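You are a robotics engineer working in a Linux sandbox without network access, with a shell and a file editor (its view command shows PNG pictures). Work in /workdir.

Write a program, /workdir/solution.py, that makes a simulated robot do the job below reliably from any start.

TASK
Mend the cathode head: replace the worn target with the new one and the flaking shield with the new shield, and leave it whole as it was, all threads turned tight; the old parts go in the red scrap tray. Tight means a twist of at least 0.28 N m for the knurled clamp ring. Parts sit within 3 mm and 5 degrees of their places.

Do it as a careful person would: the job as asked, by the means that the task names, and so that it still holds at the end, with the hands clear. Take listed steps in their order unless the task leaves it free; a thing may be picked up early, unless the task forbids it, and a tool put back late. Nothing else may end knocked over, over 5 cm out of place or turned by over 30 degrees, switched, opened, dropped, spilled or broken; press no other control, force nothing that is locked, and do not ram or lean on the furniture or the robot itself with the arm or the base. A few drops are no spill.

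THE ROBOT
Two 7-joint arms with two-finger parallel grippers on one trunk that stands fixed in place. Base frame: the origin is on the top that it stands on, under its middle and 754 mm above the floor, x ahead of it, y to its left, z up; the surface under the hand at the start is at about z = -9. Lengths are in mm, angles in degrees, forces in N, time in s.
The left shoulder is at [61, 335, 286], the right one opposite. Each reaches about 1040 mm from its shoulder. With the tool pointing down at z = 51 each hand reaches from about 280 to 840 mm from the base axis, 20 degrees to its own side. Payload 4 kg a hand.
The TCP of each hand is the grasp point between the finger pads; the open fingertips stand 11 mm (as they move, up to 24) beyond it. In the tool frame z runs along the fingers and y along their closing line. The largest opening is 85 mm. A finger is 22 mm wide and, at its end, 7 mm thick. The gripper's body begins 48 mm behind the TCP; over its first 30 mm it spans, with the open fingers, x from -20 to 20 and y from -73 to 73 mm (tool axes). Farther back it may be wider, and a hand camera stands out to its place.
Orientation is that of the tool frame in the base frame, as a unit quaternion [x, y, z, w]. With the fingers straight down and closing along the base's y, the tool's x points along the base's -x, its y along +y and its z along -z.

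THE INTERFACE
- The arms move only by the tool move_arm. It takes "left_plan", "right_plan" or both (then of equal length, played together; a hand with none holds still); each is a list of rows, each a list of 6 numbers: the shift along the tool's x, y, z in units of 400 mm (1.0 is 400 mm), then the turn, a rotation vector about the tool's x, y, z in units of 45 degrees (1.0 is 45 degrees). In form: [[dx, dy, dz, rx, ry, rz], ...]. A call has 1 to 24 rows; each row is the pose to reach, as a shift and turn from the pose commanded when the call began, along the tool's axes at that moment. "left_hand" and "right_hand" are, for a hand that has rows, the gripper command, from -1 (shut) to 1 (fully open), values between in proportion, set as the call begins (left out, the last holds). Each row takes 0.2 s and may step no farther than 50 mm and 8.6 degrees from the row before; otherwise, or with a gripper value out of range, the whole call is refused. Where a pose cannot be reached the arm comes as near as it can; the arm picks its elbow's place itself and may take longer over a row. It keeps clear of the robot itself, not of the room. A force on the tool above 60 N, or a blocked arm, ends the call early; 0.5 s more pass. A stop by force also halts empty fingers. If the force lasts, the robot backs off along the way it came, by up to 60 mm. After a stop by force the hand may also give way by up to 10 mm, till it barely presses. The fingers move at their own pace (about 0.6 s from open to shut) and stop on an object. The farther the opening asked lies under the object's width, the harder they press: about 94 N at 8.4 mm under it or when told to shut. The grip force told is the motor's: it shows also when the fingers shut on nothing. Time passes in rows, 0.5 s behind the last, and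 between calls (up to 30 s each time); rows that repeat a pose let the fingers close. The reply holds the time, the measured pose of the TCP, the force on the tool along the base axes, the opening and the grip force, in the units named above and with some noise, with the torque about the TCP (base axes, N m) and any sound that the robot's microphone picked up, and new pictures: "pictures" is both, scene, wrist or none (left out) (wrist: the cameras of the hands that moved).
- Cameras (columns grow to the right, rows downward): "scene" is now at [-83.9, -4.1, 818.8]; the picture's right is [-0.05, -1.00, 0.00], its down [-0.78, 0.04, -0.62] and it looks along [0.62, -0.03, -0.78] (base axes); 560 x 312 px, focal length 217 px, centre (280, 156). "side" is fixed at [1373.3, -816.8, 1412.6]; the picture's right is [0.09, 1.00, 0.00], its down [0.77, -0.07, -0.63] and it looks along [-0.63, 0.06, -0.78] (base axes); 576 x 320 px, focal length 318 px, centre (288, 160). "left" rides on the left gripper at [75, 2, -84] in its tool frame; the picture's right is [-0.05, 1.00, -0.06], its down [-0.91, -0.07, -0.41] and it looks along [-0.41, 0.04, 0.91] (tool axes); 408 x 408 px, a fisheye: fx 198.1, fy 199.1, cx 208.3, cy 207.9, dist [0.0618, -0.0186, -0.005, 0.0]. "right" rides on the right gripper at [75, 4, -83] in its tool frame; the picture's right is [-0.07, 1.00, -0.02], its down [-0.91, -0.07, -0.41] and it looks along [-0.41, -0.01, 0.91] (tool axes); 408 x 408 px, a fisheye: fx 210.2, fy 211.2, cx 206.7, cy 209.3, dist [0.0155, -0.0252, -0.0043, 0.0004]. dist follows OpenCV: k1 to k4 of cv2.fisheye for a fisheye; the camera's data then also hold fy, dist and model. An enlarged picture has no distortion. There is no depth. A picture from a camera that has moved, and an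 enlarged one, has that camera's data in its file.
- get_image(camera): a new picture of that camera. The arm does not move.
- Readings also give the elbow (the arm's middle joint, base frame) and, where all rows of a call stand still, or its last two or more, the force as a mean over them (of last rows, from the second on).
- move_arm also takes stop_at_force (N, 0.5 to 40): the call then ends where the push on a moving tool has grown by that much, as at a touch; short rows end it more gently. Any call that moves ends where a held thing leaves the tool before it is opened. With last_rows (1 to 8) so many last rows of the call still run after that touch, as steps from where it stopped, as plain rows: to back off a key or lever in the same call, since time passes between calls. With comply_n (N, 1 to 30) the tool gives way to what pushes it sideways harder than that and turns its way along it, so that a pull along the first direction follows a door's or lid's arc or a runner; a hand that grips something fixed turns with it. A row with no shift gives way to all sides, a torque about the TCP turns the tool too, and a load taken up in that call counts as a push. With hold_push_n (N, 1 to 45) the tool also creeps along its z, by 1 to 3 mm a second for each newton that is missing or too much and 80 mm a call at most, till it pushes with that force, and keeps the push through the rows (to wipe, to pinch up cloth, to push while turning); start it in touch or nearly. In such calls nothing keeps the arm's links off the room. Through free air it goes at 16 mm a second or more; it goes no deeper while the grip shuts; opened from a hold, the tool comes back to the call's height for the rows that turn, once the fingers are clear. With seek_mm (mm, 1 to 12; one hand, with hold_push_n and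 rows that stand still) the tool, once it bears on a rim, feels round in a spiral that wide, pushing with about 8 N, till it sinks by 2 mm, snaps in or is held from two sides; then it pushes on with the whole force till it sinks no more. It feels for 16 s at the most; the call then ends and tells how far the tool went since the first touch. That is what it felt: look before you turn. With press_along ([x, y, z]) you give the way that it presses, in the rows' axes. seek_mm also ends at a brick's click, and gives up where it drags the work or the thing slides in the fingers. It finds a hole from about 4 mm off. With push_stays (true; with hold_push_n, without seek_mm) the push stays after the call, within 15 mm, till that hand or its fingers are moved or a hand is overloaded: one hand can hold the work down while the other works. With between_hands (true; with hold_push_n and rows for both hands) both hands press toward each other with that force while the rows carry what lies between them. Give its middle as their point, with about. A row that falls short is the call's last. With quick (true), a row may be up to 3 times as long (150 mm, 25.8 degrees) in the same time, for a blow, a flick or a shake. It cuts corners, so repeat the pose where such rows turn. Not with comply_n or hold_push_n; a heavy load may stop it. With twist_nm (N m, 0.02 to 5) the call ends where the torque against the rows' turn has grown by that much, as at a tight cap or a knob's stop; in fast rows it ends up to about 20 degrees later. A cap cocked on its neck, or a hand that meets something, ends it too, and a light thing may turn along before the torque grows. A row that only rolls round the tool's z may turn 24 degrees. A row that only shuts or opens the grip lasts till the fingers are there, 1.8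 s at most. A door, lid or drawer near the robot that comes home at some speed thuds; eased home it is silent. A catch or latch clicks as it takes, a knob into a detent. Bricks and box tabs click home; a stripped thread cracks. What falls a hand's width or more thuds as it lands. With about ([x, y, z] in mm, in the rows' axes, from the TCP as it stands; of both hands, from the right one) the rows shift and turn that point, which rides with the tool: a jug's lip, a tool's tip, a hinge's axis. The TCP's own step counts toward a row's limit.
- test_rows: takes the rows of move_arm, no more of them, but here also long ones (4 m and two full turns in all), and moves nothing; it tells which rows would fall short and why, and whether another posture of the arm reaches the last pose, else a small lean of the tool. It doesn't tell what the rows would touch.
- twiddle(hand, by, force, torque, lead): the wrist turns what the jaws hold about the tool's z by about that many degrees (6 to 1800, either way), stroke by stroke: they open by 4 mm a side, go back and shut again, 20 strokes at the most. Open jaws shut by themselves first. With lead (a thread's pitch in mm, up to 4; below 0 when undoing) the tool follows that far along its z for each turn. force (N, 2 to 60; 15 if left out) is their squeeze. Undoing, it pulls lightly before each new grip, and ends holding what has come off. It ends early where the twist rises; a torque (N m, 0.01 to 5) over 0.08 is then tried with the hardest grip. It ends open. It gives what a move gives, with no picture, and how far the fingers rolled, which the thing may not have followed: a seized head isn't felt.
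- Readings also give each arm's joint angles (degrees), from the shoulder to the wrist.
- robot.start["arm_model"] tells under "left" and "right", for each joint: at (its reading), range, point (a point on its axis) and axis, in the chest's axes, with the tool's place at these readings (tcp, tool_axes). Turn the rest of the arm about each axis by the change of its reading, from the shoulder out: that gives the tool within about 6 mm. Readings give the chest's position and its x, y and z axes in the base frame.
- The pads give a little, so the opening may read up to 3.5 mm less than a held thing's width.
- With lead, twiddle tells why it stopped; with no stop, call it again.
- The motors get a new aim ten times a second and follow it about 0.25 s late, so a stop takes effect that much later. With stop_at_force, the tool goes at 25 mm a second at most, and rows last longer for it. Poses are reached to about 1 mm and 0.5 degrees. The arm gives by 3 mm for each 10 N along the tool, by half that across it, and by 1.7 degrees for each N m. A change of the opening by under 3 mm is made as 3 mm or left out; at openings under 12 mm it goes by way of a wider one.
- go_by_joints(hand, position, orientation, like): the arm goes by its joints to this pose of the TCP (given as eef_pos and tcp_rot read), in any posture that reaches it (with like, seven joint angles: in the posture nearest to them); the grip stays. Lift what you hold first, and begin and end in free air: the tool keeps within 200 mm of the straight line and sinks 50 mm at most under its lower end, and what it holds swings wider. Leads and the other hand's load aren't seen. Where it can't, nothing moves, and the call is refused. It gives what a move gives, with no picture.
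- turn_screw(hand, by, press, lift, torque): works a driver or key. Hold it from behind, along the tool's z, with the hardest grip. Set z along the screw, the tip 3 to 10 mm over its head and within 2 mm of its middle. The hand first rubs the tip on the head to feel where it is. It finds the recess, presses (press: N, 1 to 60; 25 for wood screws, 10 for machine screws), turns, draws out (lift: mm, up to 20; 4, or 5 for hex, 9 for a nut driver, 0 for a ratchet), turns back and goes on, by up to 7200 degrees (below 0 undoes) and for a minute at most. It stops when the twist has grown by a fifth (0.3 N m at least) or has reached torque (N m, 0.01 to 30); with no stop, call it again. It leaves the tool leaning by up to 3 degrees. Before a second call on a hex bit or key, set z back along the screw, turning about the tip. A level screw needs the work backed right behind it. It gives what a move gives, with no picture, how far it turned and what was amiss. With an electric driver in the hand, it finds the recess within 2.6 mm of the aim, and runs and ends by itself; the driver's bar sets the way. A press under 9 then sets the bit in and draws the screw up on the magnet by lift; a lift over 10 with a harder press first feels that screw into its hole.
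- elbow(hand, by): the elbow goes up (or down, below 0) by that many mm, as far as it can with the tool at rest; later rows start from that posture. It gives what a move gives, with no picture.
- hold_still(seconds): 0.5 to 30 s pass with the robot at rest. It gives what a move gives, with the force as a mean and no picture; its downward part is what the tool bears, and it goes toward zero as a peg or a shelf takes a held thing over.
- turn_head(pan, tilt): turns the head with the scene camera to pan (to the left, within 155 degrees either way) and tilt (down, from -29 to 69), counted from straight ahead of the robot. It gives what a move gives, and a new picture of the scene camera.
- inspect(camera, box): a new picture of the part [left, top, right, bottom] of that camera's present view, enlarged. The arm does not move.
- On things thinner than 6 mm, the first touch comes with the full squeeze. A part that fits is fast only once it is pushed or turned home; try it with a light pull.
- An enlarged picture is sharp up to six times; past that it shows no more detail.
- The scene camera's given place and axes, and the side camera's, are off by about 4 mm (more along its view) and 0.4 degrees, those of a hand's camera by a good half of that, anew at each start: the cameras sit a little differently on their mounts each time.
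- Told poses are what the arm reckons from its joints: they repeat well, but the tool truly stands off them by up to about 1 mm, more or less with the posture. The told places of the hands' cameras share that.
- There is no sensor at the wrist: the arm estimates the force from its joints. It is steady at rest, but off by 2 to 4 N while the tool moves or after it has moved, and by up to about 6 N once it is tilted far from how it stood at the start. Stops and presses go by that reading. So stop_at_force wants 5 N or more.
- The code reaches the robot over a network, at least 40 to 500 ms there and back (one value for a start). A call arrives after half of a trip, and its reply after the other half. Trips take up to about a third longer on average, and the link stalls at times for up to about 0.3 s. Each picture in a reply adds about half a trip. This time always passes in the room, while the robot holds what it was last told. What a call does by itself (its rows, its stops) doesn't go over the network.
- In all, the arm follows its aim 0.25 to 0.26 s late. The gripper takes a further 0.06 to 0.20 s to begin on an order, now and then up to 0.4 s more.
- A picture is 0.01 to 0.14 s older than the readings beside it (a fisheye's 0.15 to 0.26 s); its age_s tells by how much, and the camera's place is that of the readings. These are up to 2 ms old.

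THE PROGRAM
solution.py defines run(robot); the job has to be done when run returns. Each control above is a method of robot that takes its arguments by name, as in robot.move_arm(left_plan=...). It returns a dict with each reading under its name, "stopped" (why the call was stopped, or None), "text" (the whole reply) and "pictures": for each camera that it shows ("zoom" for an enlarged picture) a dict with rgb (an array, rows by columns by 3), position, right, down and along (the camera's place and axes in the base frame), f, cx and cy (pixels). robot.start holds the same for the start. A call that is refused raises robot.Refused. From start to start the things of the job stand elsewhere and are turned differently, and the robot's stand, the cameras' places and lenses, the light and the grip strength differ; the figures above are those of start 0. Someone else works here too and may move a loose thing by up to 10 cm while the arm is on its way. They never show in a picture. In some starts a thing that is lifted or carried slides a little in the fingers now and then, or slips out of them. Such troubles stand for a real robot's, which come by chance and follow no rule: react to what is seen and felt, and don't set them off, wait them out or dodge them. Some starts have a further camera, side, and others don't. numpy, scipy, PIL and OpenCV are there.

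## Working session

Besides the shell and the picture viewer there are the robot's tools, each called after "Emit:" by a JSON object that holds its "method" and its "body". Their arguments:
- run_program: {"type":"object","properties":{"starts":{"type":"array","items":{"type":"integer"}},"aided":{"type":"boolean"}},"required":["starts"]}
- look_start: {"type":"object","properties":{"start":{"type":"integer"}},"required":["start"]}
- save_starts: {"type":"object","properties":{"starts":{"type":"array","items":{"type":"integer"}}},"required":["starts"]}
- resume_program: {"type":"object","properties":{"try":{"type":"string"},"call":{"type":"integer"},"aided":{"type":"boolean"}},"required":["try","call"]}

Start 0 reads:
time_s: 0.0
left_eef_pos: [452.8, 80.9, 294.3]
left_tcp_rot: [0.0, 1.0, 0.0, 0.0]
left_wrist_force: [0.2, 0.0, 0.1]
left_torque: [-0.01, 0.04, 0.01]
left_gripper_width: 85.2
left_grip_force: 0.1
left_joint angles: [12.9, 25.2, -30.2, 80.2, 12.6, 77.9, 136.7]
left_elbow: [233.1, 297.0, 668.0]
right_eef_pos: [509.5, -352.0, 262.0]
right_tcp_rot: [0.0, 1.0, 0.0, 0.0]
right_wrist_force: [0.0, -0.2, -0.4]
right_torque: [0.02, 0.0, -0.02]
right_gripper_width: 85.2
right_grip_force: 0.1
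right_joint angles: [38.4, 32.2, 67.0, 89.8, -30.0, 78.2, -148.2]
right_elbow: [245.2, -195.0, 639.1]
chest position: [0.0, 0.0, 285.8]
chest axes: [[1.0, 0.0002, 0.0], [-0.0002, 1.0, 0.0], [0.0, 0.0, 1.0]]
head pan, tilt: [-3.1, 51.6]
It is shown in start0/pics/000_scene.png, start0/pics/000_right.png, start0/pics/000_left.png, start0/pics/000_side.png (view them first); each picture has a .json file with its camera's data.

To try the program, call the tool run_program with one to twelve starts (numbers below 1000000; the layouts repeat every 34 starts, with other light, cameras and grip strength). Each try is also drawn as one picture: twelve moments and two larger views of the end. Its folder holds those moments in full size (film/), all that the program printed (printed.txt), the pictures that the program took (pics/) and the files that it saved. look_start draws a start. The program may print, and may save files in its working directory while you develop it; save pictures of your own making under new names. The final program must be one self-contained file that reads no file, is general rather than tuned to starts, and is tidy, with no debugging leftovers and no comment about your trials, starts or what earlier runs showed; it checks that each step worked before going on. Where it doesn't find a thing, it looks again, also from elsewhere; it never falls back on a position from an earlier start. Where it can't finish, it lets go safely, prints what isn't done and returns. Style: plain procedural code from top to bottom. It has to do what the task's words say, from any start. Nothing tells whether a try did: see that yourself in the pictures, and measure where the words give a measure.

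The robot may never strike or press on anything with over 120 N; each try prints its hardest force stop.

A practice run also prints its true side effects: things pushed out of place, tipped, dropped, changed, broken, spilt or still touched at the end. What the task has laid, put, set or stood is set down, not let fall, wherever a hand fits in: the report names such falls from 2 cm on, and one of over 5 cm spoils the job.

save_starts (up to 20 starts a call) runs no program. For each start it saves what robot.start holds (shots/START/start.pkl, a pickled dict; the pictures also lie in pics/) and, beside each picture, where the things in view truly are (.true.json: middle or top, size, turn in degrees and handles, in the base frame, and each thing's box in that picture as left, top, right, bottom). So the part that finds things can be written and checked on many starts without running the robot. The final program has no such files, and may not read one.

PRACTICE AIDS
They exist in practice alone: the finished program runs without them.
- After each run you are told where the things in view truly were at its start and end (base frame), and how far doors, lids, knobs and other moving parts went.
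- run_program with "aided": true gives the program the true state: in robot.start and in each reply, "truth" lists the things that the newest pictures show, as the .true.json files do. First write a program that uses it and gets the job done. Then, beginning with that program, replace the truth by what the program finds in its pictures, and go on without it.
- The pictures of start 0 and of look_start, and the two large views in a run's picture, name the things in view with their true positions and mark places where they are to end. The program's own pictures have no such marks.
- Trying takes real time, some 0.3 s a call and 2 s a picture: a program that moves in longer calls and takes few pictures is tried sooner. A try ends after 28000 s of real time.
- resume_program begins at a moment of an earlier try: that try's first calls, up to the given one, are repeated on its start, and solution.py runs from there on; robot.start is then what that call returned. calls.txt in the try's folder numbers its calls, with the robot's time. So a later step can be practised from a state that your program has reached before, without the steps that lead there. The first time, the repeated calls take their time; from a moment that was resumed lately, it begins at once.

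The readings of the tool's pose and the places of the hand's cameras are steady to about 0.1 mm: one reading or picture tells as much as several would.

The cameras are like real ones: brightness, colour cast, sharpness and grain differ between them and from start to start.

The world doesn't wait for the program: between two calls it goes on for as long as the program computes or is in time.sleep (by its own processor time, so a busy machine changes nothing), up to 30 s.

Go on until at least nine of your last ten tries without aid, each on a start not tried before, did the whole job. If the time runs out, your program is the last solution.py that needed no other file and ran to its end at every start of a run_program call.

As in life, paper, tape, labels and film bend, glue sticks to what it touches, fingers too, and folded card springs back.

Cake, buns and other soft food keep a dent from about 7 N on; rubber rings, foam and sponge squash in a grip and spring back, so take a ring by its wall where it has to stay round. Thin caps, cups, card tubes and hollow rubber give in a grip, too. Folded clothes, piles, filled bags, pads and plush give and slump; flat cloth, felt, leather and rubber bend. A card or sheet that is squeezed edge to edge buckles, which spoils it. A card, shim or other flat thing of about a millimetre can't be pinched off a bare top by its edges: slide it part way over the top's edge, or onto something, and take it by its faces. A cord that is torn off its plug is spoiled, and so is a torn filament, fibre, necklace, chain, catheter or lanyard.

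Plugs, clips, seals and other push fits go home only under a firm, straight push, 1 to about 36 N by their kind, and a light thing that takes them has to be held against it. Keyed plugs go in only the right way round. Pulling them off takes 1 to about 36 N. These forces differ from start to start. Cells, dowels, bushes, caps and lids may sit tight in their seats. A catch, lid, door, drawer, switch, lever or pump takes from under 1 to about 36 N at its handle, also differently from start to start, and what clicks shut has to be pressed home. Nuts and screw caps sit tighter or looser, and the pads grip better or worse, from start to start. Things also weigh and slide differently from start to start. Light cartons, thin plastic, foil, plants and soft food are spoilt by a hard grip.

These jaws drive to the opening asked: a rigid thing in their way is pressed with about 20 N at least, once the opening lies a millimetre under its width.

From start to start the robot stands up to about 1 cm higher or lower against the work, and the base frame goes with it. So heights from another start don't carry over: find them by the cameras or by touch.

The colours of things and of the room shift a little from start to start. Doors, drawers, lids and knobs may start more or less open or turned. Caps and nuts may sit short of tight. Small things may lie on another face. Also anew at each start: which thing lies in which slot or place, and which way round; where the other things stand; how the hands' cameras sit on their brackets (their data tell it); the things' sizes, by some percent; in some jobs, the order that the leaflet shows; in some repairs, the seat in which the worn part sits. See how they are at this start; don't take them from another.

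```bash
cd /workdir; ls -laR . | head -50; for f in start0/pics/*.json; do echo $f; cat $f; echo; done; nproc; free -g; python3 -V
```

```text
.:
total 16
drwxr-xr-x  4 agent agent 4096 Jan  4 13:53 .
drwxr-xr-x 22 root  root  4096 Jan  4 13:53 ..
drwxr-xr-x  2 agent agent 4096 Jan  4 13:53 pics
drwxr-xr-x  3 agent agent 4096 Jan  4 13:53 start0

./pics:
total 8
drwxr-xr-x 2 agent agent 4096 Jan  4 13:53 .
drwxr-xr-x 4 agent agent 4096 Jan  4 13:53 ..

./start0:
total 12
drwxr-xr-x 3 agent agent 4096 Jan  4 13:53 .
drwxr-xr-x 4 agent agent 4096 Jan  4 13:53 ..
drwxr-xr-x 2 agent agent 4096 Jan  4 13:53 pics

./start0/pics:
total 1040
drwxr-xr-x 2 agent agent   4096 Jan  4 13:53 .
drwxr-xr-x 3 agent agent   4096 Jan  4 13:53 ..
-rw-r--r-- 1 agent agent    266 Jan  1  1970 000_left.json
-rw-r--r-- 1 agent agent 235244 Jan  1  1970 000_left.png
-rw-r--r-- 1 agent agent    272 Jan  1  1970 000_right.json
-rw-r--r-- 1 agent agent 254384 Jan  1  1970 000_right.png
-rw-r--r-- 1 agent agent    193 Jan  1  1970 000_scene.json
-rw-r--r-- 1 agent agent 238406 Jan  1  1970 000_scene.png
-rw-r--r-- 1 agent agent    196 Jan  1  1970 000_side.json
-rw-r--r-- 1 agent agent 300420 Jan  1  1970 000_side.png
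start0/pics/000_left.json
{"position": [376.9, 82.8, 378.4], "right": [0.0488, 0.997, 0.0602], "down": [0.9092, -0.0693, 0.4106], "along": [0.4135, 0.0347, -0.9099], "f": 198.1, "cx": 208.3, "cy": 207.9, "fy": 199.1, "dist": [0.0618, -0.0186, -0.005, 0.0], "model": "fisheye", "age_s": 0.256}
start0/pics/000_right.json
{"position": [433.9, -348.8, 345.4], "right": [0.0673, 0.9976, 0.0169], "down": [0.911, -0.0684, 0.4067], "along": [0.4069, -0.012, -0.9134], "f": 210.2, "cx": 206.7, "cy": 209.3, "fy": 211.2, "dist": [0.0155, -0.0252, -0.0043, 0.0004], "model": "fisheye", "age_s": 0.205}
start0/pics/000_scene.json
{"position": [-83.9, -4.1, 818.8], "right": [-0.0534, -0.9986, 0.0], "down": [-0.7828, 0.0418, -0.6209], "along": [0.62, -0.0331, -0.7839], "f": 216.7, "cx": 280.0, "cy": 156.0, "age_s": 0.119}
start0/pics/000_side.json
{"position": [1373.3, -816.8, 1412.6], "right": [0.0894, 0.996, 0.0], "down": [0.7746, -0.0696, -0.6286], "along": [-0.6261, 0.0562, -0.7777], "f": 318.1, "cx": 288.0, "cy": 160.0, "age_s": 0.112}
2
               total        used        free      shared  buff/cache   available
Mem:               3           0           3           0           0           3
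Swap:              0           0           0
Python 3.13.15
```

View /workdir/start0/pics/000_scene.png

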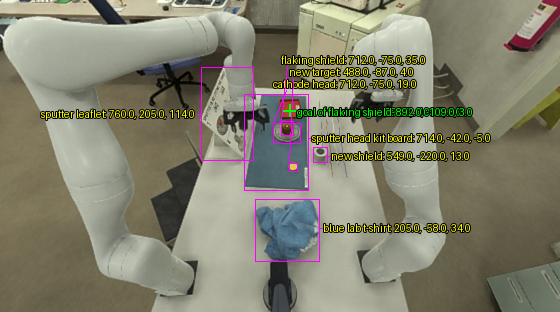

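View /workdir/start0/pics/000_right.png

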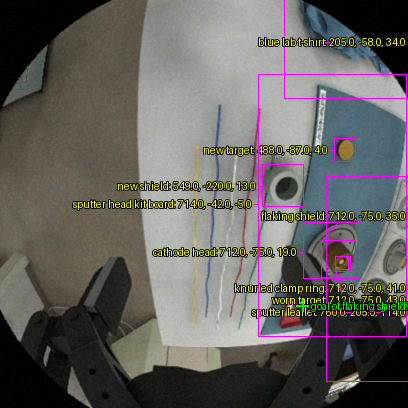

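View /workdir/start0/pics/000_left.png

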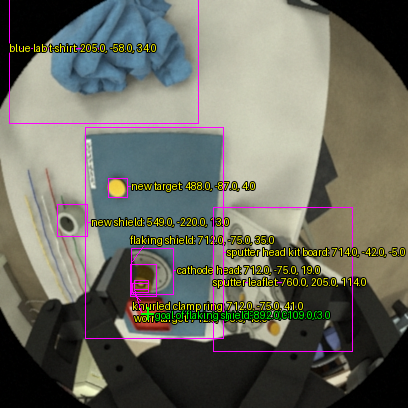

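View /workdir/start0/pics/000_side.png

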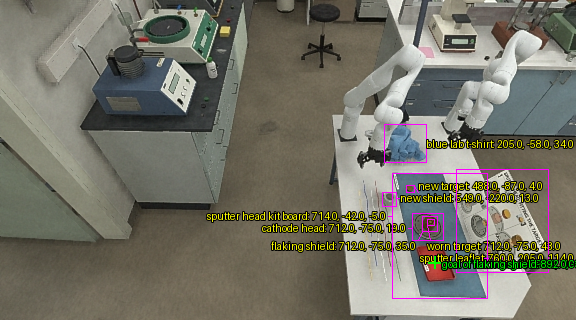

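Emit:
{"method": "save_starts", "body": {"starts": [0,1,2,3,4,5,6,7,8,9,10,11,12,13,14,15,16,17,18,19]}}

```text
shots/0: start.pkl, pics/000_scene.true.json, pics/000_right.true.json, pics/000_left.true.json, pics/000_side.true.json
shots/1: start.pkl, pics/000_scene.true.json, pics/000_right.true.json, pics/000_left.true.json, pics/000_side.true.json
shots/2: start.pkl, pics/000_scene.true.json, pics/000_right.true.json, pics/000_left.true.json, pics/000_side.true.json
shots/3: start.pkl, pics/000_scene.true.json, pics/000_right.true.json, pics/000_left.true.json, pics/000_side.true.json
shots/4: start.pkl, pics/000_scene.true.json, pics/000_right.true.json, pics/000_left.true.json, pics/000_side.true.json
shots/5: start.pkl, pics/000_scene.true.json, pics/000_right.true.json, pics/000_left.true.json, pics/000_side.true.json
shots/6: start.pkl, pics/000_scene.true.json, pics/000_right.true.json, pics/000_left.true.json, pics/000_side.true.json
shots/7: start.pkl, pics/000_scene.true.json, pics/000_right.true.json, pics/000_left.true.json, pics/000_side.true.json
shots/8: start.pkl, pics/000_scene.true.json, pics/000_right.true.json, pics/000_left.true.json, pics/000_side.true.json
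shots/9: start.pkl, pics/000_scene.true.json, pics/000_right.true.json, pics/000_left.true.json, pics/000_side.true.json
shots/10: start.pkl, pics/000_scene.true.json, pics/000_right.true.json, pics/000_left.true.json, pics/000_side.true.json
shots/11: start.pkl, pics/000_scene.true.json, pics/000_right.true.json, pics/000_left.true.json, pics/000_side.true.json
shots/12: start.pkl, pics/000_scene.true.json, pics/000_right.true.json, pics/000_left.true.json, pics/000_side.true.json
shots/13: start.pkl, pics/000_scene.true.json, pics/000_right.true.json, pics/000_left.true.json, pics/000_side.true.json
shots/14: start.pkl, pics/000_scene.true.json, pics/000_right.true.json, pics/000_left.true.json, pics/000_side.true.json
shots/15: start.pkl, pics/000_scene.true.json, pics/000_right.true.json, pics/000_left.true.json, pics/000_side.true.json
shots/16: start.pkl, pics/000_scene.true.json, pics/000_right.true.json, pics/000_left.true.json, pics/000_side.true.json
shots/17: start.pkl, pics/000_scene.true.json, pics/000_right.true.json, pics/000_left.true.json, pics/000_side.true.json
shots/18: start.pkl, pics/000_scene.true.json, pics/000_right.true.json, pics/000_left.true.json, pics/000_side.true.json
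shots/19: start.pkl, pics/000_scene.true.json, pics/000_right.true.json, pics/000_left.true.json, pics/000_side.true.json
```

Emit:
{"method": "save_starts", "body": {"starts": [20,21,22,23,24,25,26,27,28,29,30,31,32,33,34,35,36,37,38,39]}}

```text
shots/20: start.pkl, pics/000_scene.true.json, pics/000_right.true.json, pics/000_left.true.json, pics/000_side.true.json
shots/21: start.pkl, pics/000_scene.true.json, pics/000_right.true.json, pics/000_left.true.json, pics/000_side.true.json
shots/22: start.pkl, pics/000_scene.true.json, pics/000_right.true.json, pics/000_left.true.json, pics/000_side.true.json
shots/23: start.pkl, pics/000_scene.true.json, pics/000_right.true.json, pics/000_left.true.json, pics/000_side.true.json
shots/24: start.pkl, pics/000_scene.true.json, pics/000_right.true.json, pics/000_left.true.json, pics/000_side.true.json
shots/25: start.pkl, pics/000_scene.true.json, pics/000_right.true.json, pics/000_left.true.json, pics/000_side.true.json
shots/26: start.pkl, pics/000_scene.true.json, pics/000_right.true.json, pics/000_left.true.json, pics/000_side.true.json
shots/27: start.pkl, pics/000_scene.true.json, pics/000_right.true.json, pics/000_left.true.json, pics/000_side.true.json
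shots/28: start.pkl, pics/000_scene.true.json, pics/000_right.true.json, pics/000_left.true.json, pics/000_side.true.json
shots/29: start.pkl, pics/000_scene.true.json, pics/000_right.true.json, pics/000_left.true.json, pics/000_side.true.json
shots/30: start.pkl, pics/000_scene.true.json, pics/000_right.true.json, pics/000_left.true.json, pics/000_side.true.json
shots/31: start.pkl, pics/000_scene.true.json, pics/000_right.true.json, pics/000_left.true.json, pics/000_side.true.json
shots/32: start.pkl, pics/000_scene.true.json, pics/000_right.true.json, pics/000_left.true.json, pics/000_side.true.json
shots/33: start.pkl, pics/000_scene.true.json, pics/000_right.true.json, pics/000_left.true.json, pics/000_side.true.json
shots/34: start.pkl, pics/000_scene.true.json, pics/000_right.true.json, pics/000_left.true.json, pics/000_side.true.json
shots/35: start.pkl, pics/000_scene.true.json, pics/000_right.true.json, pics/000_left.true.json, pics/000_side.true.json
shots/36: start.pkl, pics/000_scene.true.json, pics/000_right.true.json, pics/000_left.true.json, pics/000_side.true.json
shots/37: start.pkl, pics/000_scene.true.json, pics/000_right.true.json, pics/000_left.true.json, pics/000_side.true.json
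shots/38: start.pkl, pics/000_scene.true.json, pics/000_right.true.json, pics/000_left.true.json, pics/000_side.true.json
shots/39: start.pkl, pics/000_scene.true.json, pics/000_right.true.json, pics/000_left.true.json, pics/000_side.true.json
```

```bash
cd /workdir; ls shots/0 shots/0/pics; cat shots/0/pics/000_right.true.json; echo; python3 -c "
import pickle
d=pickle.load(open('shots/0/start.pkl','rb'))
for k,v in d.items():
    if k=='pictures':
        for c,p in v.items(): print(c,{a:(b.shape if hasattr(b,'shape') else b) for a,b in p.items()})
    else: print(k,v)
"
```

```text
shots/0:
pics
start.pkl

shots/0/pics:
000_left.json
000_left.png
000_left.true.json
000_right.json
000_right.png
000_right.true.json
000_scene.json
000_scene.png
000_scene.true.json
000_side.json
000_side.png
000_side.true.json
{"time_s": 0.0, "things": [{"name": "cathode head", "centre": [712.0, -75.0, 19.0], "size": [142.0, 142.0, 41.0], "yaw": -6.0, "tilt": 0, "foot_top_z": [-1.0, 40.0], "box": [303, 222, 359, 278]}, {"name": "new target", "centre": [488.0, -87.0, 4.0], "size": [37.0, 37.0, 11.0], "yaw": -89.0, "tilt": 0, "foot_top_z": [-1.0, 9.0], "box": [334, 138, 355, 161]}, {"name": "knurled clamp ring", "centre": [712.0, -75.0, 41.0], "size": [49.0, 49.0, 22.0], "yaw": -6.0, "tilt": 0, "foot_top_z": [30.0, 52.0], "box": [335, 256, 350, 271]}, {"name": "new shield", "centre": [549.0, -220.0, 13.0], "size": [58.0, 58.0, 44.0], "yaw": -23.0, "tilt": 0, "foot_top_z": [-9.0, 35.0], "box": [262, 164, 303, 206]}, {"name": "worn target", "centre": [712.0, -75.0, 43.0], "size": [37.0, 37.0, 11.0], "yaw": -6.0, "tilt": 0, "foot_top_z": [38.0, 49.0], "box": [335, 256, 348, 269]}, {"name": "flaking shield", "centre": [712.0, -75.0, 35.0], "size": [58.0, 58.0, 44.0], "yaw": -6.0, "tilt": 0,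 "foot_top_z": [13.0, 57.0], "box": [321, 240, 355, 277]}, {"name": "scrap tray", "top": [892.0, -109.0, 3.0], "size": [152.0, 115.0], "yaw": 180.0}, {"name": "blue lab t-shirt", "centre": [205.0, -58.0, 34.0], "corners": [[287.0, -139.0, -6.0], [286.0, 81.0, -2.0], [133.0, 52.0, -8.0], [133.0, -126.0, 52.0]], "top_z": 135.0, "own_corners": [[299.0, -61.0, -6.0], [192.0, -76.0, -8.0], [300.0, 61.0, 2.0], [267.0, -125.0, -8.0]], "lies_open": 0.12, "neck": [99.0, -13.0, -5.0], "box": [284, -14, 418, 98]}, {"name": "sputter leaflet", "centre": [760.0, 205.0, 114.0], "size": [391.0, 179.0, 247.0], "yaw": -7.0, "tilt": 0, "foot_top_z": [-9.0, 238.0], "box": [326, 176, 437, 381]}, {"name": "sputter head kit board", "centre": [714.0, -42.0, -5.0], "size": [656.0, 279.0, 8.0], "yaw": -7.0, "tilt": 0, "foot_top_z": [-9.0, -1.0], "box": [258, 74, 406, 336]}]}
stopped None
text time_s: 0.0
left_eef_pos: [452.8, 80.9, 294.3]
left_tcp_rot: [0.0, 1.0, 0.0, 0.0]
left_wrist_force: [0.2, 0.0, 0.1]
left_torque: [-0.01, 0.04, 0.01]
left_gripper_width: 85.2
left_grip_force: 0.1
left_joint angles: [12.9, 25.2, -30.2, 80.2, 12.6, 77.9, 136.7]
left_elbow: [233.1, 297.0, 668.0]
right_eef_pos: [509.5, -352.0, 262.0]
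right_tcp_rot: [0.0, 1.0, 0.0, 0.0]
right_wrist_force: [0.0, -0.2, -0.4]
right_torque: [0.02, 0.0, -0.02]
right_gripper_width: 85.2
right_grip_force: 0.1
right_joint angles: [38.4, 32.2, 67.0, 89.8, -30.0, 78.2, -148.2]
right_elbow: [245.2, -195.0, 639.1]
chest position: [0.0, 0.0, 285.8]
chest axes: [[1.0, 0.0002, 0.0], [-0.0002, 1.0, 0.0], [0.0, 0.0, 1.0]]
head pan, tilt: [-3.1, 51.6]
time_s 0.0
left_eef_pos [452.8, 80.9, 294.3]
left_tcp_rot [0.0, 1.0, 0.0, 0.0]
left_wrist_force [0.2, 0.0, 0.1]
left_torque [-0.01, 0.04, 0.01]
left_gripper_width 85.2
left_grip_force 0.1
left_joint angles [12.9, 25.2, -30.2, 80.2, 12.6, 77.9, 136.7]
left_elbow [233.1, 297.0, 668.0]
right_eef_pos [509.5, -352.0, 262.0]
right_tcp_rot [0.0, 1.0, 0.0, 0.0]
right_wrist_force [0.0, -0.2, -0.4]
right_torque [0.02, 0.0, -0.02]
right_gripper_width 85.2
right_grip_force 0.1
right_joint angles [38.4, 32.2, 67.0, 89.8, -30.0, 78.2, -148.2]
right_elbow [245.2, -195.0, 639.1]
chest position [0.0, 0.0, 285.8]
chest axes [[1.0, 0.0002, 0.0], [-0.0002, 1.0, 0.0], [0.0, 0.0, 1.0]]
head pan, tilt [-3.1, 51.6]
scene {'position': (3,), 'right': (3,), 'down': (3,), 'along': (3,), 'f': 216.7, 'cx': 280.0, 'cy': 156.0, 'age_s': 0.119, 'rgb': (312, 560, 3)}
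right {'position': (3,), 'right': (3,), 'down': (3,), 'along': (3,), 'f': 210.2, 'cx': 206.7, 'cy': 209.3, 'fy': 211.2, 'dist': (4,), 'model': 'fisheye', 'age_s': 0.205, 'rgb': (408, 408, 3)}
left {'position': (3,), 'right': (3,), 'down': (3,), 'along': (3,), 'f': 198.1, 'cx': 208.3, 'cy': 207.9, 'fy': 199.1, 'dist': (4,), 'model': 'fisheye', 'age_s': 0.256, 'rgb': (408, 408, 3)}
side {'position': (3,), 'right': (3,), 'down': (3,), 'along': (3,), 'f': 318.1, 'cx': 288.0, 'cy': 160.0, 'age_s': 0.112, 'rgb': (320, 576, 3)}
arm_model {'left': {'at': [12.88, 25.19, -30.17, 80.2, 12.64, 77.92, 136.69], 'range': [[-175.0, 175.0], [-126.0, 126.0], [-175.0, 175.0], [2.0, 145.0], [-175.0, 175.0], [-117.0, 117.0], [-175.0, 175.0]], 'point': [[60.0, 330.0, -128.3], [61.2, 335.2, 0.0], [149.9, 321.5, 190.4], [233.1, 296.8, 382.2], [377.4, 152.3, 340.1], [452.7, 81.1, 318.0], [452.7, 80.9, 150.5]], 'axis': [[0.0, 0.0, -1.0], [0.2229, 0.9748, 0.0], [0.4149, -0.0949, 0.9049], [0.6361, 0.7414, -0.2139], [0.7117, -0.6708, -0.2085], [0.6859, 0.7277, 0.0001], [0.0007, -0.0006, -1.0]], 'slides': [False, False, False, False, False, False, False], 'tcp': [452.8, 80.8, 8.5], 'tool_axes': [[-1.0, 0.0, -0.0007], [0.0, 1.0, -0.0006], [0.0007, -0.0006, -1.0]]}, 'right': {'at': [38.35, 32.15, 66.99, 89.76, -29.98, 78.21, -148.24], 'range': [[-175.0, 175.0], [-126.0, 126.0], [-175.0, 175.0], [2.0, 145.0], [-175.0, 175.0], [-117.0, 117.0], [-175.0, 175.0]], 'point': [[60.0, -330.0, -128.3], [63.3, -334.2, 0.0], [155.1, -269.7, 178.2], [245.2, -195.2, 353.1], [421.1, -297.6, 307.4], [509.4, -352.0, 285.8], [509.4, -351.9, 118.3]], 'axis': [[0.0, 0.0, 1.0], [-0.6205, 0.7842, 0.0], [-0.4173, -0.3302, -0.8466], [0.3686, 0.7901, -0.4898], [-0.8324, 0.515, 0.2044], [0.526, 0.8505, -0.0008], [0.0005, 0.0006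, 1.0]], 'slides': [False, False, False, False, False, False, False], 'tcp': [509.3, -352.0, -23.7], 'tool_axes': [[-1.0, -0.0004, 0.0005], [-0.0004, 1.0, -0.0006], [-0.0005, -0.0006, -1.0]]}}
```

```bash
cd /workdir; mkdir -p dev; cat > dev/tr.py <<'E'
import json,glob,pickle
def truth(s):
    T={}
    for f in sorted(glob.glob(f'/workdir/shots/{s}/pics/*.true.json')):
        for t in json.load(open(f))['things']: T[t['name']]=t
    return T
if __name__=='__main__':
  main=['cathode head','new target','knurled clamp ring','new shield','worn target','flaking shield','scrap tray','sputter leaflet','sputter head kit board']
  for s in range(40):
    T=truth(s)
    d=pickle.load(open(f'/workdir/shots/{s}/start.pkl','rb'))
    print('==',s,d['left_eef_pos'],d['right_eef_pos'],d['head pan, tilt'],list(d['pictures']))
    for n in main:
        if n in T:
            t=T[n]; print('  ',n[:12],*[int(x) for x in t.get('centre',t.get('top'))],'|',*[int(x) for x in t['size']],'|',int(t['yaw']),t.get('tilt'),t.get('foot_top_z'),end=';')
    print(); print('   others',[(n,T[n].get('centre')) for n in T if n not in main])
E
python3 dev/tr.py | head -54
```

```text
== 0 [452.8, 80.9, 294.3] [509.5, -352.0, 262.0] [-3.1, 51.6] ['scene', 'right', 'left', 'side']
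   cathode head 712 -75 19 | 142 142 41 | -6 0 [-1.0, 40.0];   new target 488 -87 4 | 37 37 11 | -89 0 [-1.0, 9.0];   knurled clam 712 -75 41 | 49 49 22 | -6 0 [30.0, 52.0];   new shield 549 -220 13 | 58 58 44 | -23 0 [-9.0, 35.0];   worn target 712 -75 43 | 37 37 11 | -6 0 [38.0, 49.0];   flaking shie 712 -75 35 | 58 58 44 | -6 0 [13.0, 57.0];   scrap tray 892 -109 3 | 152 115 | 180 None None;   sputter leaf 760 205 114 | 391 179 247 | -7 0 [-9.0, 238.0];   sputter head 714 -42 -5 | 656 279 8 | -7 0 [-9.0, -1.0];
   others [('blue lab t-shirt', [205.0, -58.0, 34.0])]
== 1 [537.1, 86.6, 249.9] [478.7, -257.4, 336.1] [-8.8, 38.7] ['scene', 'right', 'left', 'side']
   cathode head 734 -90 27 | 155 155 45 | 22 0 [5.0, 50.0];   new target 713 -267 11 | 41 41 12 | 70 0 [5.0, 17.0];   new shield 461 -171 29 | 63 63 48 | 10 0 [5.0, 53.0];   worn target 734 -90 54 | 41 41 12 | 22 0 [48.0, 60.0];   flaking shie 734 -90 44 | 63 63 48 | 22 0 [20.0, 68.0];   scrap tray 907 -212 9 | 161 119 | 166 None None;   sputter leaf 769 131 129 | 416 191 263 | -13 0 [-3.0, 260.0];   sputter head 707 -122 1 | 646 289 7 | -11 0 [-3.0, 5.0];
   others [('blue lab t-shirt', [205.0, -73.0, 41.0])]
== 2 [500.4, 212.4, 279.8] [434.6, -150.0, 317.8] [5.6, 48.7] ['scene', 'right', 'left', 'side']
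   cathode head 719 97 20 | 138 138 40 | -9 0 [0.0, 40.0];   new target 460 63 5 | 36 36 11 | -89 0 [0.0, 10.0];   knurled clam 719 97 41 | 48 48 21 | -9 0 [31.0, 52.0];   new shield 531 -62 21 | 57 57 43 | -32 0 [0.0, 43.0];   worn target 719 97 44 | 36 36 11 | -9 0 [38.0, 49.0];   flaking shie 719 97 35 | 57 57 43 | -9 0 [13.0, 57.0];   scrap tray 921 92 4 | 152 116 | -165 None None;   sputter leaf 646 358 118 | 399 183 252 | 8 0 [-8.0, 244.0];   sputter head 700 104 -4 | 672 297 7 | 9 0 [-8.0, 0.0];
   others [('blue lab t-shirt', [208.0, -31.0, 36.0])]
== 3 [420.6, 186.0, 292.2] [435.0, -147.0, 251.0] [10.9, 42.2] ['scene', 'right', 'left', 'side']
   cathode head 652 97 20 | 151 151 44 | 10 0 [-2.0, 42.0];   new target 701 -29 4 | 40 40 12 | 179 0 [-2.0, 10.0];   knurled clam 652 97 43 | 52 52 23 | 10 0 [32.0, 55.0];   new shield 575 -53 22 | 62 62 47 | 23 0 [-2.0, 45.0];   worn target 652 97 46 | 40 40 12 | 10 0 [40.0, 52.0];   flaking shie 652 97 37 | 62 62 47 | 10 0 [13.0, 60.0];   scrap tray 866 75 3 | 176 116 | -162 None None;   sputter leaf 694 351 117 | 399 183 252 | 8 0 [-9.0, 242.0];   sputter head 681 94 -5 | 683 281 8 | 7 0 [-9.0, -2.0];
   others [('blue lab t-shirt', [186.0, -28.0, 34.0])]
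== 4 [374.5, -39.4, 335.2] [378.1, -391.3, 321.8] [-20.9, 62.5] ['scene', 'right', 'left', 'side']
   cathode head 368 -174 24 | 136 136 40 | -78 0 [5.0, 44.0];   new target 262 -22 10 | 36 36 10 | -180 0 [5.0, 15.0];   knurled clam 368 -174 46 | 47 47 21 | 65 0 [35.0, 56.0];   new shield 186 -14 24 | 56 56 43 | 179 13 [-4.0, 52.0];   worn target 368 -174 48 | 36 36 10 | -78 0 [42.0, 53.0];   flaking shie 368 -174 39 | 56 56 43 | -78 0 [18.0, 61.0];   scrap tray 348 -396 9 | 152 113 | 111 None None;   sputter leaf 640 -118 134 | 433 199 274 | -81 0 [-3.0, 271.0];   sputter head 372 -179 1 | 657 297 8 | -81 0 [-3.0, 5.0];
   others [('red scrap tray', [348.0, -396.0, 14.0])]
== 5 [517.0, 354.8, 265.6] [440.6, -132.1, 281.8] [-2.0, 50.1] ['scene', 'right', 'left', 'side']
   cathode head 667 119 21 | 147 147 43 | -3 0 [-1.0, 42.0];   new target 477 -35 3 | 39 39 11 | -160 20 [-9.0, 16.0];   knurled clam 667 119 44 | 51 51 22 | -102 0 [33.0, 55.0];   new shield 553 53 22 | 60 60 46 | -13 0 [-1.0, 45.0];   worn target 667 119 46 | 39 39 11 | -3 0 [40.0, 51.0];   flaking shie 667 119 37 | 60 60 46 | -3 0 [14.0, 60.0];   scrap tray 860 163 3 | 154 110 | -159 None None;   sputter leaf 586 421 125 | 423 194 267 | 15 0 [-8.0, 259.0];   sputter head 650 157 -5 | 690 277 8 | 14 0 [-8.0, -1.0];
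   others [('blue lab t-shirt', [177.0, -3.0, 35.0])]
== 6 [415.2, 197.9, 270.7] [367.6, -79.8, 330.4] [4.5, 48.3] ['scene', 'right', 'left', 'side']
   cathode head 688 115 23 | 139 139 41 | -3 0 [3.0, 43.0];   new target 535 4 8 | 37 37 11 | 33 0 [3.0, 13.0];   knurled clam 688 115 44 | 48 48 21 | -3 0 [34.0, 55.0];   new shield 479 47 24 | 57 57 43 | 105 0 [3.0, 46.0];   worn target 688 115 47 | 37 37 11 | -3 0 [41.0, 52.0];   flaking shie 688 115 38 | 57 57 43 | -3 0 [16.0, 60.0];   scrap tray 867 147 7 | 175 120 | -176 None None;   sputter leaf 608 408 135 | 443 203 280 | 11 0 [-5.0, 275.0];   sputter head 665 141 -1 | 671 284 8 | 11 0 [-5.0, 3.0];
   others [('blue lab t-shirt', [179.0, -13.0, 39.0])]
== 7 [373.5, -43.1, 343.5] [405.2, -478.4, 336.4] [-51.2, 63.7] ['scene', 'right', 'left', 'side']
   cathode head 303 -362 23 | 141 141 41 | -74 0 [2.0, 43.0];   new target 195 -245 7 | 37 37 11 | -95 0 [2.0, 13.0];   knurled clam 303 -362 44 | 49 49 22 | -74 0 [33.0, 55.0];   new shield 183 -176 24 | 58 58 44 | 98 0 [2.0, 46.0];   worn target 303 -362 47 | 37 37 11 | -74 0 [41.0, 52.0];   flaking shie 303 -362 38 | 58 58 44 | -74 0 [16.0, 60.0];   scrap tray 252 -596 6 | 177 121 | 97 None None;   sputter leaf 561 -389 117 | 389 178 246 | -91 0 [-6.0, 240.0];   sputter head 303 -376 -2 | 680 291 8 | -92 0 [-6.0, 2.0];
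   others [('blue lab t-shirt', [247.0, 122.0, 38.0]), ('red scrap tray', [252.0, -596.0, 12.0])]
== 8 [491.3, 232.6, 294.0] [438.0, -140.7, 274.7] [-19.5, 59.9] ['scene', 'right', 'left', 'side']
   cathode head 712 74 22 | 154 154 45 | -8 0 [0.0, 45.0];   new target 662 -48 6 | 41 41 12 | -128 0 [0.0, 11.0];   new shield 482 -78 24 | 63 63 48 | 153 0 [0.0, 48.0];   worn target 712 74 48 | 41 41 12 | -8 0 [43.0, 54.0];   flaking shie 712 74 39 | 63 63 48 | -8 0 [15.0, 63.0];   scrap tray 899 -11 4 | 174 116 | -180 None None;   sputter leaf 710 300 126 | 424 194 268 | 0 0 [-8.0, 259.0];   sputter head 703 30 -4 | 665 278 8 | 2 0 [-8.0, 0.0];
   others [('blue lab t-shirt', [184.0, -39.0, 35.0])]
== 9 [420.2, 186.2, 352.5] [360.6, -105.2, 349.8] [18.9, 49.9] ['scene', 'right', 'left', 'side']
   cathode head 669 70 27 | 136 136 40 | -2 0 [7.0, 46.0];   new target 541 17 12 | 36 36 10 | 177 0 [7.0, 17.0];   knurled clam 669 70 48 | 47 47 21 | 134 0 [37.0, 58.0];   new shield 500 -26 28 | 56 56 43 | 26 0 [7.0, 49.0];   worn target 669 70 50 | 36 36 10 | -2 0 [45.0, 55.0];   flaking shie 669 70 41 | 56 56 43 | -2 0 [20.0, 63.0];   scrap tray 908 51 11 | 166 116 | -171 None None;   sputter leaf 704 359 135 | 430 197 271 | 7 0 [-1.0, 270.0];   sputter head 685 93 3 | 694 284 8 | 7 0 [-1.0, 7.0];
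   others [('blue lab t-shirt', [188.0, -22.0, 42.0])]
== 10 [522.8, 396.4, 258.9] [443.7, -121.2, 327.3] [0.4, 47.4] ['scene', 'right', 'left', 'side']
   cathode head 735 141 20 | 139 139 41 | 16 0 [0.0, 40.0];   new target 530 -33 5 | 37 37 11 | -80 0 [0.0, 10.0];   knurled clam 735 141 41 | 48 48 21 | 16 0 [31.0, 52.0];   new shield 550 62 21 | 57 57 43 | 151 0 [0.0, 43.0];   worn target 735 141 44 | 37 37 11 | 16 0 [38.0, 49.0];   flaking shie 735 141 35 | 57 57 43 | 16 0 [13.0, 57.0];   scrap tray 901 180 4 | 158 117 | -154 None None;   sputter leaf 628 430 128 | 430 197 272 | 13 0 [-8.0, 264.0];   sputter head 700 164 -4 | 669 295 7 | 15 0 [-8.0, 0.0];
   others [('blue lab t-shirt', [223.0, -6.0, 36.0])]
== 11 [414.1, 199.4, 345.5] [427.5, -170.5, 312.6] [-4.7, 48.1] ['scene', 'right', 'left', 'side']
   cathode head 669 110 24 | 140 140 41 | 28 0 [4.0, 45.0];   new target 702 -64 9 | 37 37 11 | -60 0 [4.0, 15.0];   knurled clam 669 110 46 | 49 49 21 | 28 0 [35.0, 57.0];   new shield 540 -53 26 | 57 57 44 | 118 0 [4.0, 48.0];   worn target 669 110 48 | 37 37 11 | 28 0 [43.0, 53.0];   flaking shie 669 110 40 | 57 57 44 | 28 0 [18.0, 61.0];   scrap tray 933 50 8 | 158 112 | 26 None None;   sputter leaf 665 340 120 | 393 180 248 | 5 0 [-4.0, 244.0];
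   others [('blue lab t-shirt', [187.0, -23.0, 40.0])]
== 12 [539.6, 59.9, 334.2] [452.0, -302.4, 320.2] [-13.6, 47.9] ['scene', 'right', 'left', 'side']
   cathode head 706 -94 24 | 155 155 45 | -33 0 [1.0, 46.0];   new target 458 -232 3 | 41 41 12 | -176 13 [-8.0, 15.0];   knurled clam 706 -94 47 | 54 54 24 | -33 0 [35.0, 59.0];   new shield 660 -276 23 | 64 64 49 | -75 10 [-9.0, 55.0];   worn target 706 -94 50 | 41 41 12 | -33 0 [44.0, 56.0];   flaking shie 706 -94 40 | 64 64 49 | -33 0 [16.0, 65.0];   scrap tray 882 -218 5 | 164 107 | 169 None None;   sputter leaf 668 155 129 | 431 198 272 | -14 0 [-7.0, 266.0];   sputter head 711 -129 -3 | 647 281 8 | -13 0 [-7.0, 1.0];
   others [('blue lab t-shirt', [204.0, -75.0, 37.0])]
== 13 [544.2, -11.8, 320.7] [430.9, -455.7, 293.6] [-20.5, 58.1] ['scene', 'right', 'left', 'side']
   cathode head 335 -310 21 | 143 143 42 | -103 0 [0.0, 42.0];   new target 169 -302 -2 | 38 38 11 | 94 0 [-8.0, 3.0];   knurled clam 335 -310 43 | 50 50 22 | -103 0 [32.0, 54.0];   new shield 199 -157 19 | 59 59 45 | -2 10 [-8.0, 47.0];   worn target 335 -310 45 | 38 38 11 | -103 0 [40.0, 51.0];   flaking shie 335 -310 36 | 59 59 45 | -103 0 [14.0, 59.0];   scrap tray 364 -508 4 | 173 114 | 95 None None;   sputter leaf 638 -308 132 | 443 203 280 | -84 0 [-8.0, 272.0];   sputter head 374 -306 -4 | 664 280 8 | -84 0 [-8.0, 0.0];
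   others [('red scrap tray', [364.0, -508.0, 10.0]), ('blue lab t-shirt', [266.0, 192.0, 36.0])]
== 14 [541.8, 41.8, 323.0] [479.4, -370.0, 334.1] [-0.6, 50.5] ['scene', 'right', 'left', 'side']
   cathode head 675 -165 28 | 154 154 45 | -12 0 [6.0, 50.0];   new target 461 -215 12 | 41 41 12 | -135 0 [6.0, 17.0];   knurled clam 675 -165 52 | 53 53 23 | -12 0 [40.0, 63.0];   new shield 458 -144 30 | 63 63 48 | 75 0 [6.0, 54.0];   worn target 675 -165 54 | 41 41 12 | -12 0 [48.0, 60.0];   flaking shie 675 -165 45 | 63 63 48 | -12 0 [21.0, 69.0];   scrap tray 881 -202 10 | 171 120 | 173 None None;   sputter leaf 743 130 126 | 404 185 255 | -12 0 [-2.0, 253.0];   sputter head 687 -128 2 | 655 289 7 | -11 0 [-2.0, 6.0];
   others []
== 15 [537.5, -80.0, 286.7] [414.4, -470.7, 339.0] [-16.3, 59.0] ['scene', 'right', 'left', 'side']
   cathode head 306 -240 26 | 146 146 43 | -94 0 [4.0, 47.0];   new target 308 -109 10 | 39 39 11 | -138 0 [4.0, 15.0];   knurled clam 306 -240 48 | 51 51 22 | 28 0 [37.0, 60.0];   new shield 225 -124 27 | 60 60 46 | 158 0 [4.0, 50.0];   worn target 306 -240 50 | 39 39 11 | -94 0 [45.0, 56.0];   flaking shie 306 -240 42 | 60 60 46 | -94 0 [19.0, 64.0];   scrap tray 322 -411 8 | 158 121 | -80 None None;   sputter leaf 621 -214 125 | 405 186 256 | -88 0 [-3.0, 252.0];   sputter head 358 -213 0 | 669 296 8 | -89 0 [-3.0, 4.0];
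   others [('red scrap tray', [322.0, -411.0, 14.0])]
== 16 [528.3, 299.9, 281.1] [420.0, -187.6, 352.3] [12.2, 58.9] ['scene', 'right', 'left', 'side']
   cathode head 654 79 22 | 143 143 42 | 9 0 [2.0, 43.0];   new target 477 -104 7 | 38 38 11 | -84 0 [2.0, 12.0];   knurled clam 654 79 44 | 49 49 22 | 9 0 [33.0, 55.0];   new shield 437 -33 24 | 58 58 45 | -77 0 [2.0, 46.0];   worn target 654 79 47 | 38 38 11 | 9 0 [41.0, 52.0];   flaking shie 654 79 38 | 58 58 45 | 9 0 [16.0, 60.0];   scrap tray 877 36 5 | 155 111 | -178 None None;   sputter leaf 632 328 119 | 397 182 251 | 6 0 [-6.0, 245.0];   sputter head 665 58 -2 | 691 286 8 | 7 0 [-6.0, 2.0];
   others [('blue lab t-shirt', [174.0, -33.0, 38.0])]
== 17 [503.2, 203.7, 276.3] [440.4, -131.5, 257.1] [4.3, 48.4] ['scene', 'right', 'left', 'side']
   cathode head 665 88 22 | 140 140 41 | -26 0 [2.0, 42.0];   new target 571 -10 7 | 37 37 11 | -33 0 [2.0, 12.0];   knurled clam 665 88 44 | 49 49 21 | -172 0 [33.0, 55.0];   new shield 472 -64 23 | 57 57 44 | -74 0 [2.0, 45.0];   worn target 665 88 46 | 37 37 11 | -26 0 [40.0, 51.0];   flaking shie 665 88 37 | 57 57 44 | -26 0 [15.0, 59.0];   scrap tray 886 63 6 | 168 105 | -5 None None;   sputter leaf 667 339 127 | 421 193 266 | 4 0 [-6.0, 260.0];   sputter head 690 79 -2 | 683 288 8 | 5 0 [-6.0, 2.0];
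   others [('blue lab t-shirt', [187.0, -21.0, 38.0])]Traceback (most recent call last):
  File "/workdir/dev/tr.py", line 15, in <module>
    t=T[n]; print('  ',n[:12],*[int(x) for x in t.get('centre',t.get('top'))],'|',*[int(x) for x in t['size']],'|',int(t['yaw']),t.get('tilt'),t.get('foot_top_z'),end=';')
            ~~~~~^^^^^^^^^^^^^^^^^^^^^^^^^^^^^^^^^^^^^^^^^^^^^^^^^^^^^^^^^^^^^^^^^^^^^^^^^^^^^^^^^^^^^^^^^^^^^^^^^^^^^^^^^^^^^^^^^^^^^^^^^^^^^^^^^^^^^^^^^^^^^^^^^^^^^^^^^^
BrokenPipeError: [Errno 32] Broken pipe
```

```bash
cd /workdir; python3 -c "
from PIL import Image
W=Image.new('RGB',(1680,1248))
for s in range(12):
    W.paste(Image.open(f'shots/{s}/pics/000_scene.png'),((s%3)*560,(s//3)*312))
W.save('dev/m.png')
"
```

```text
(no output)
```

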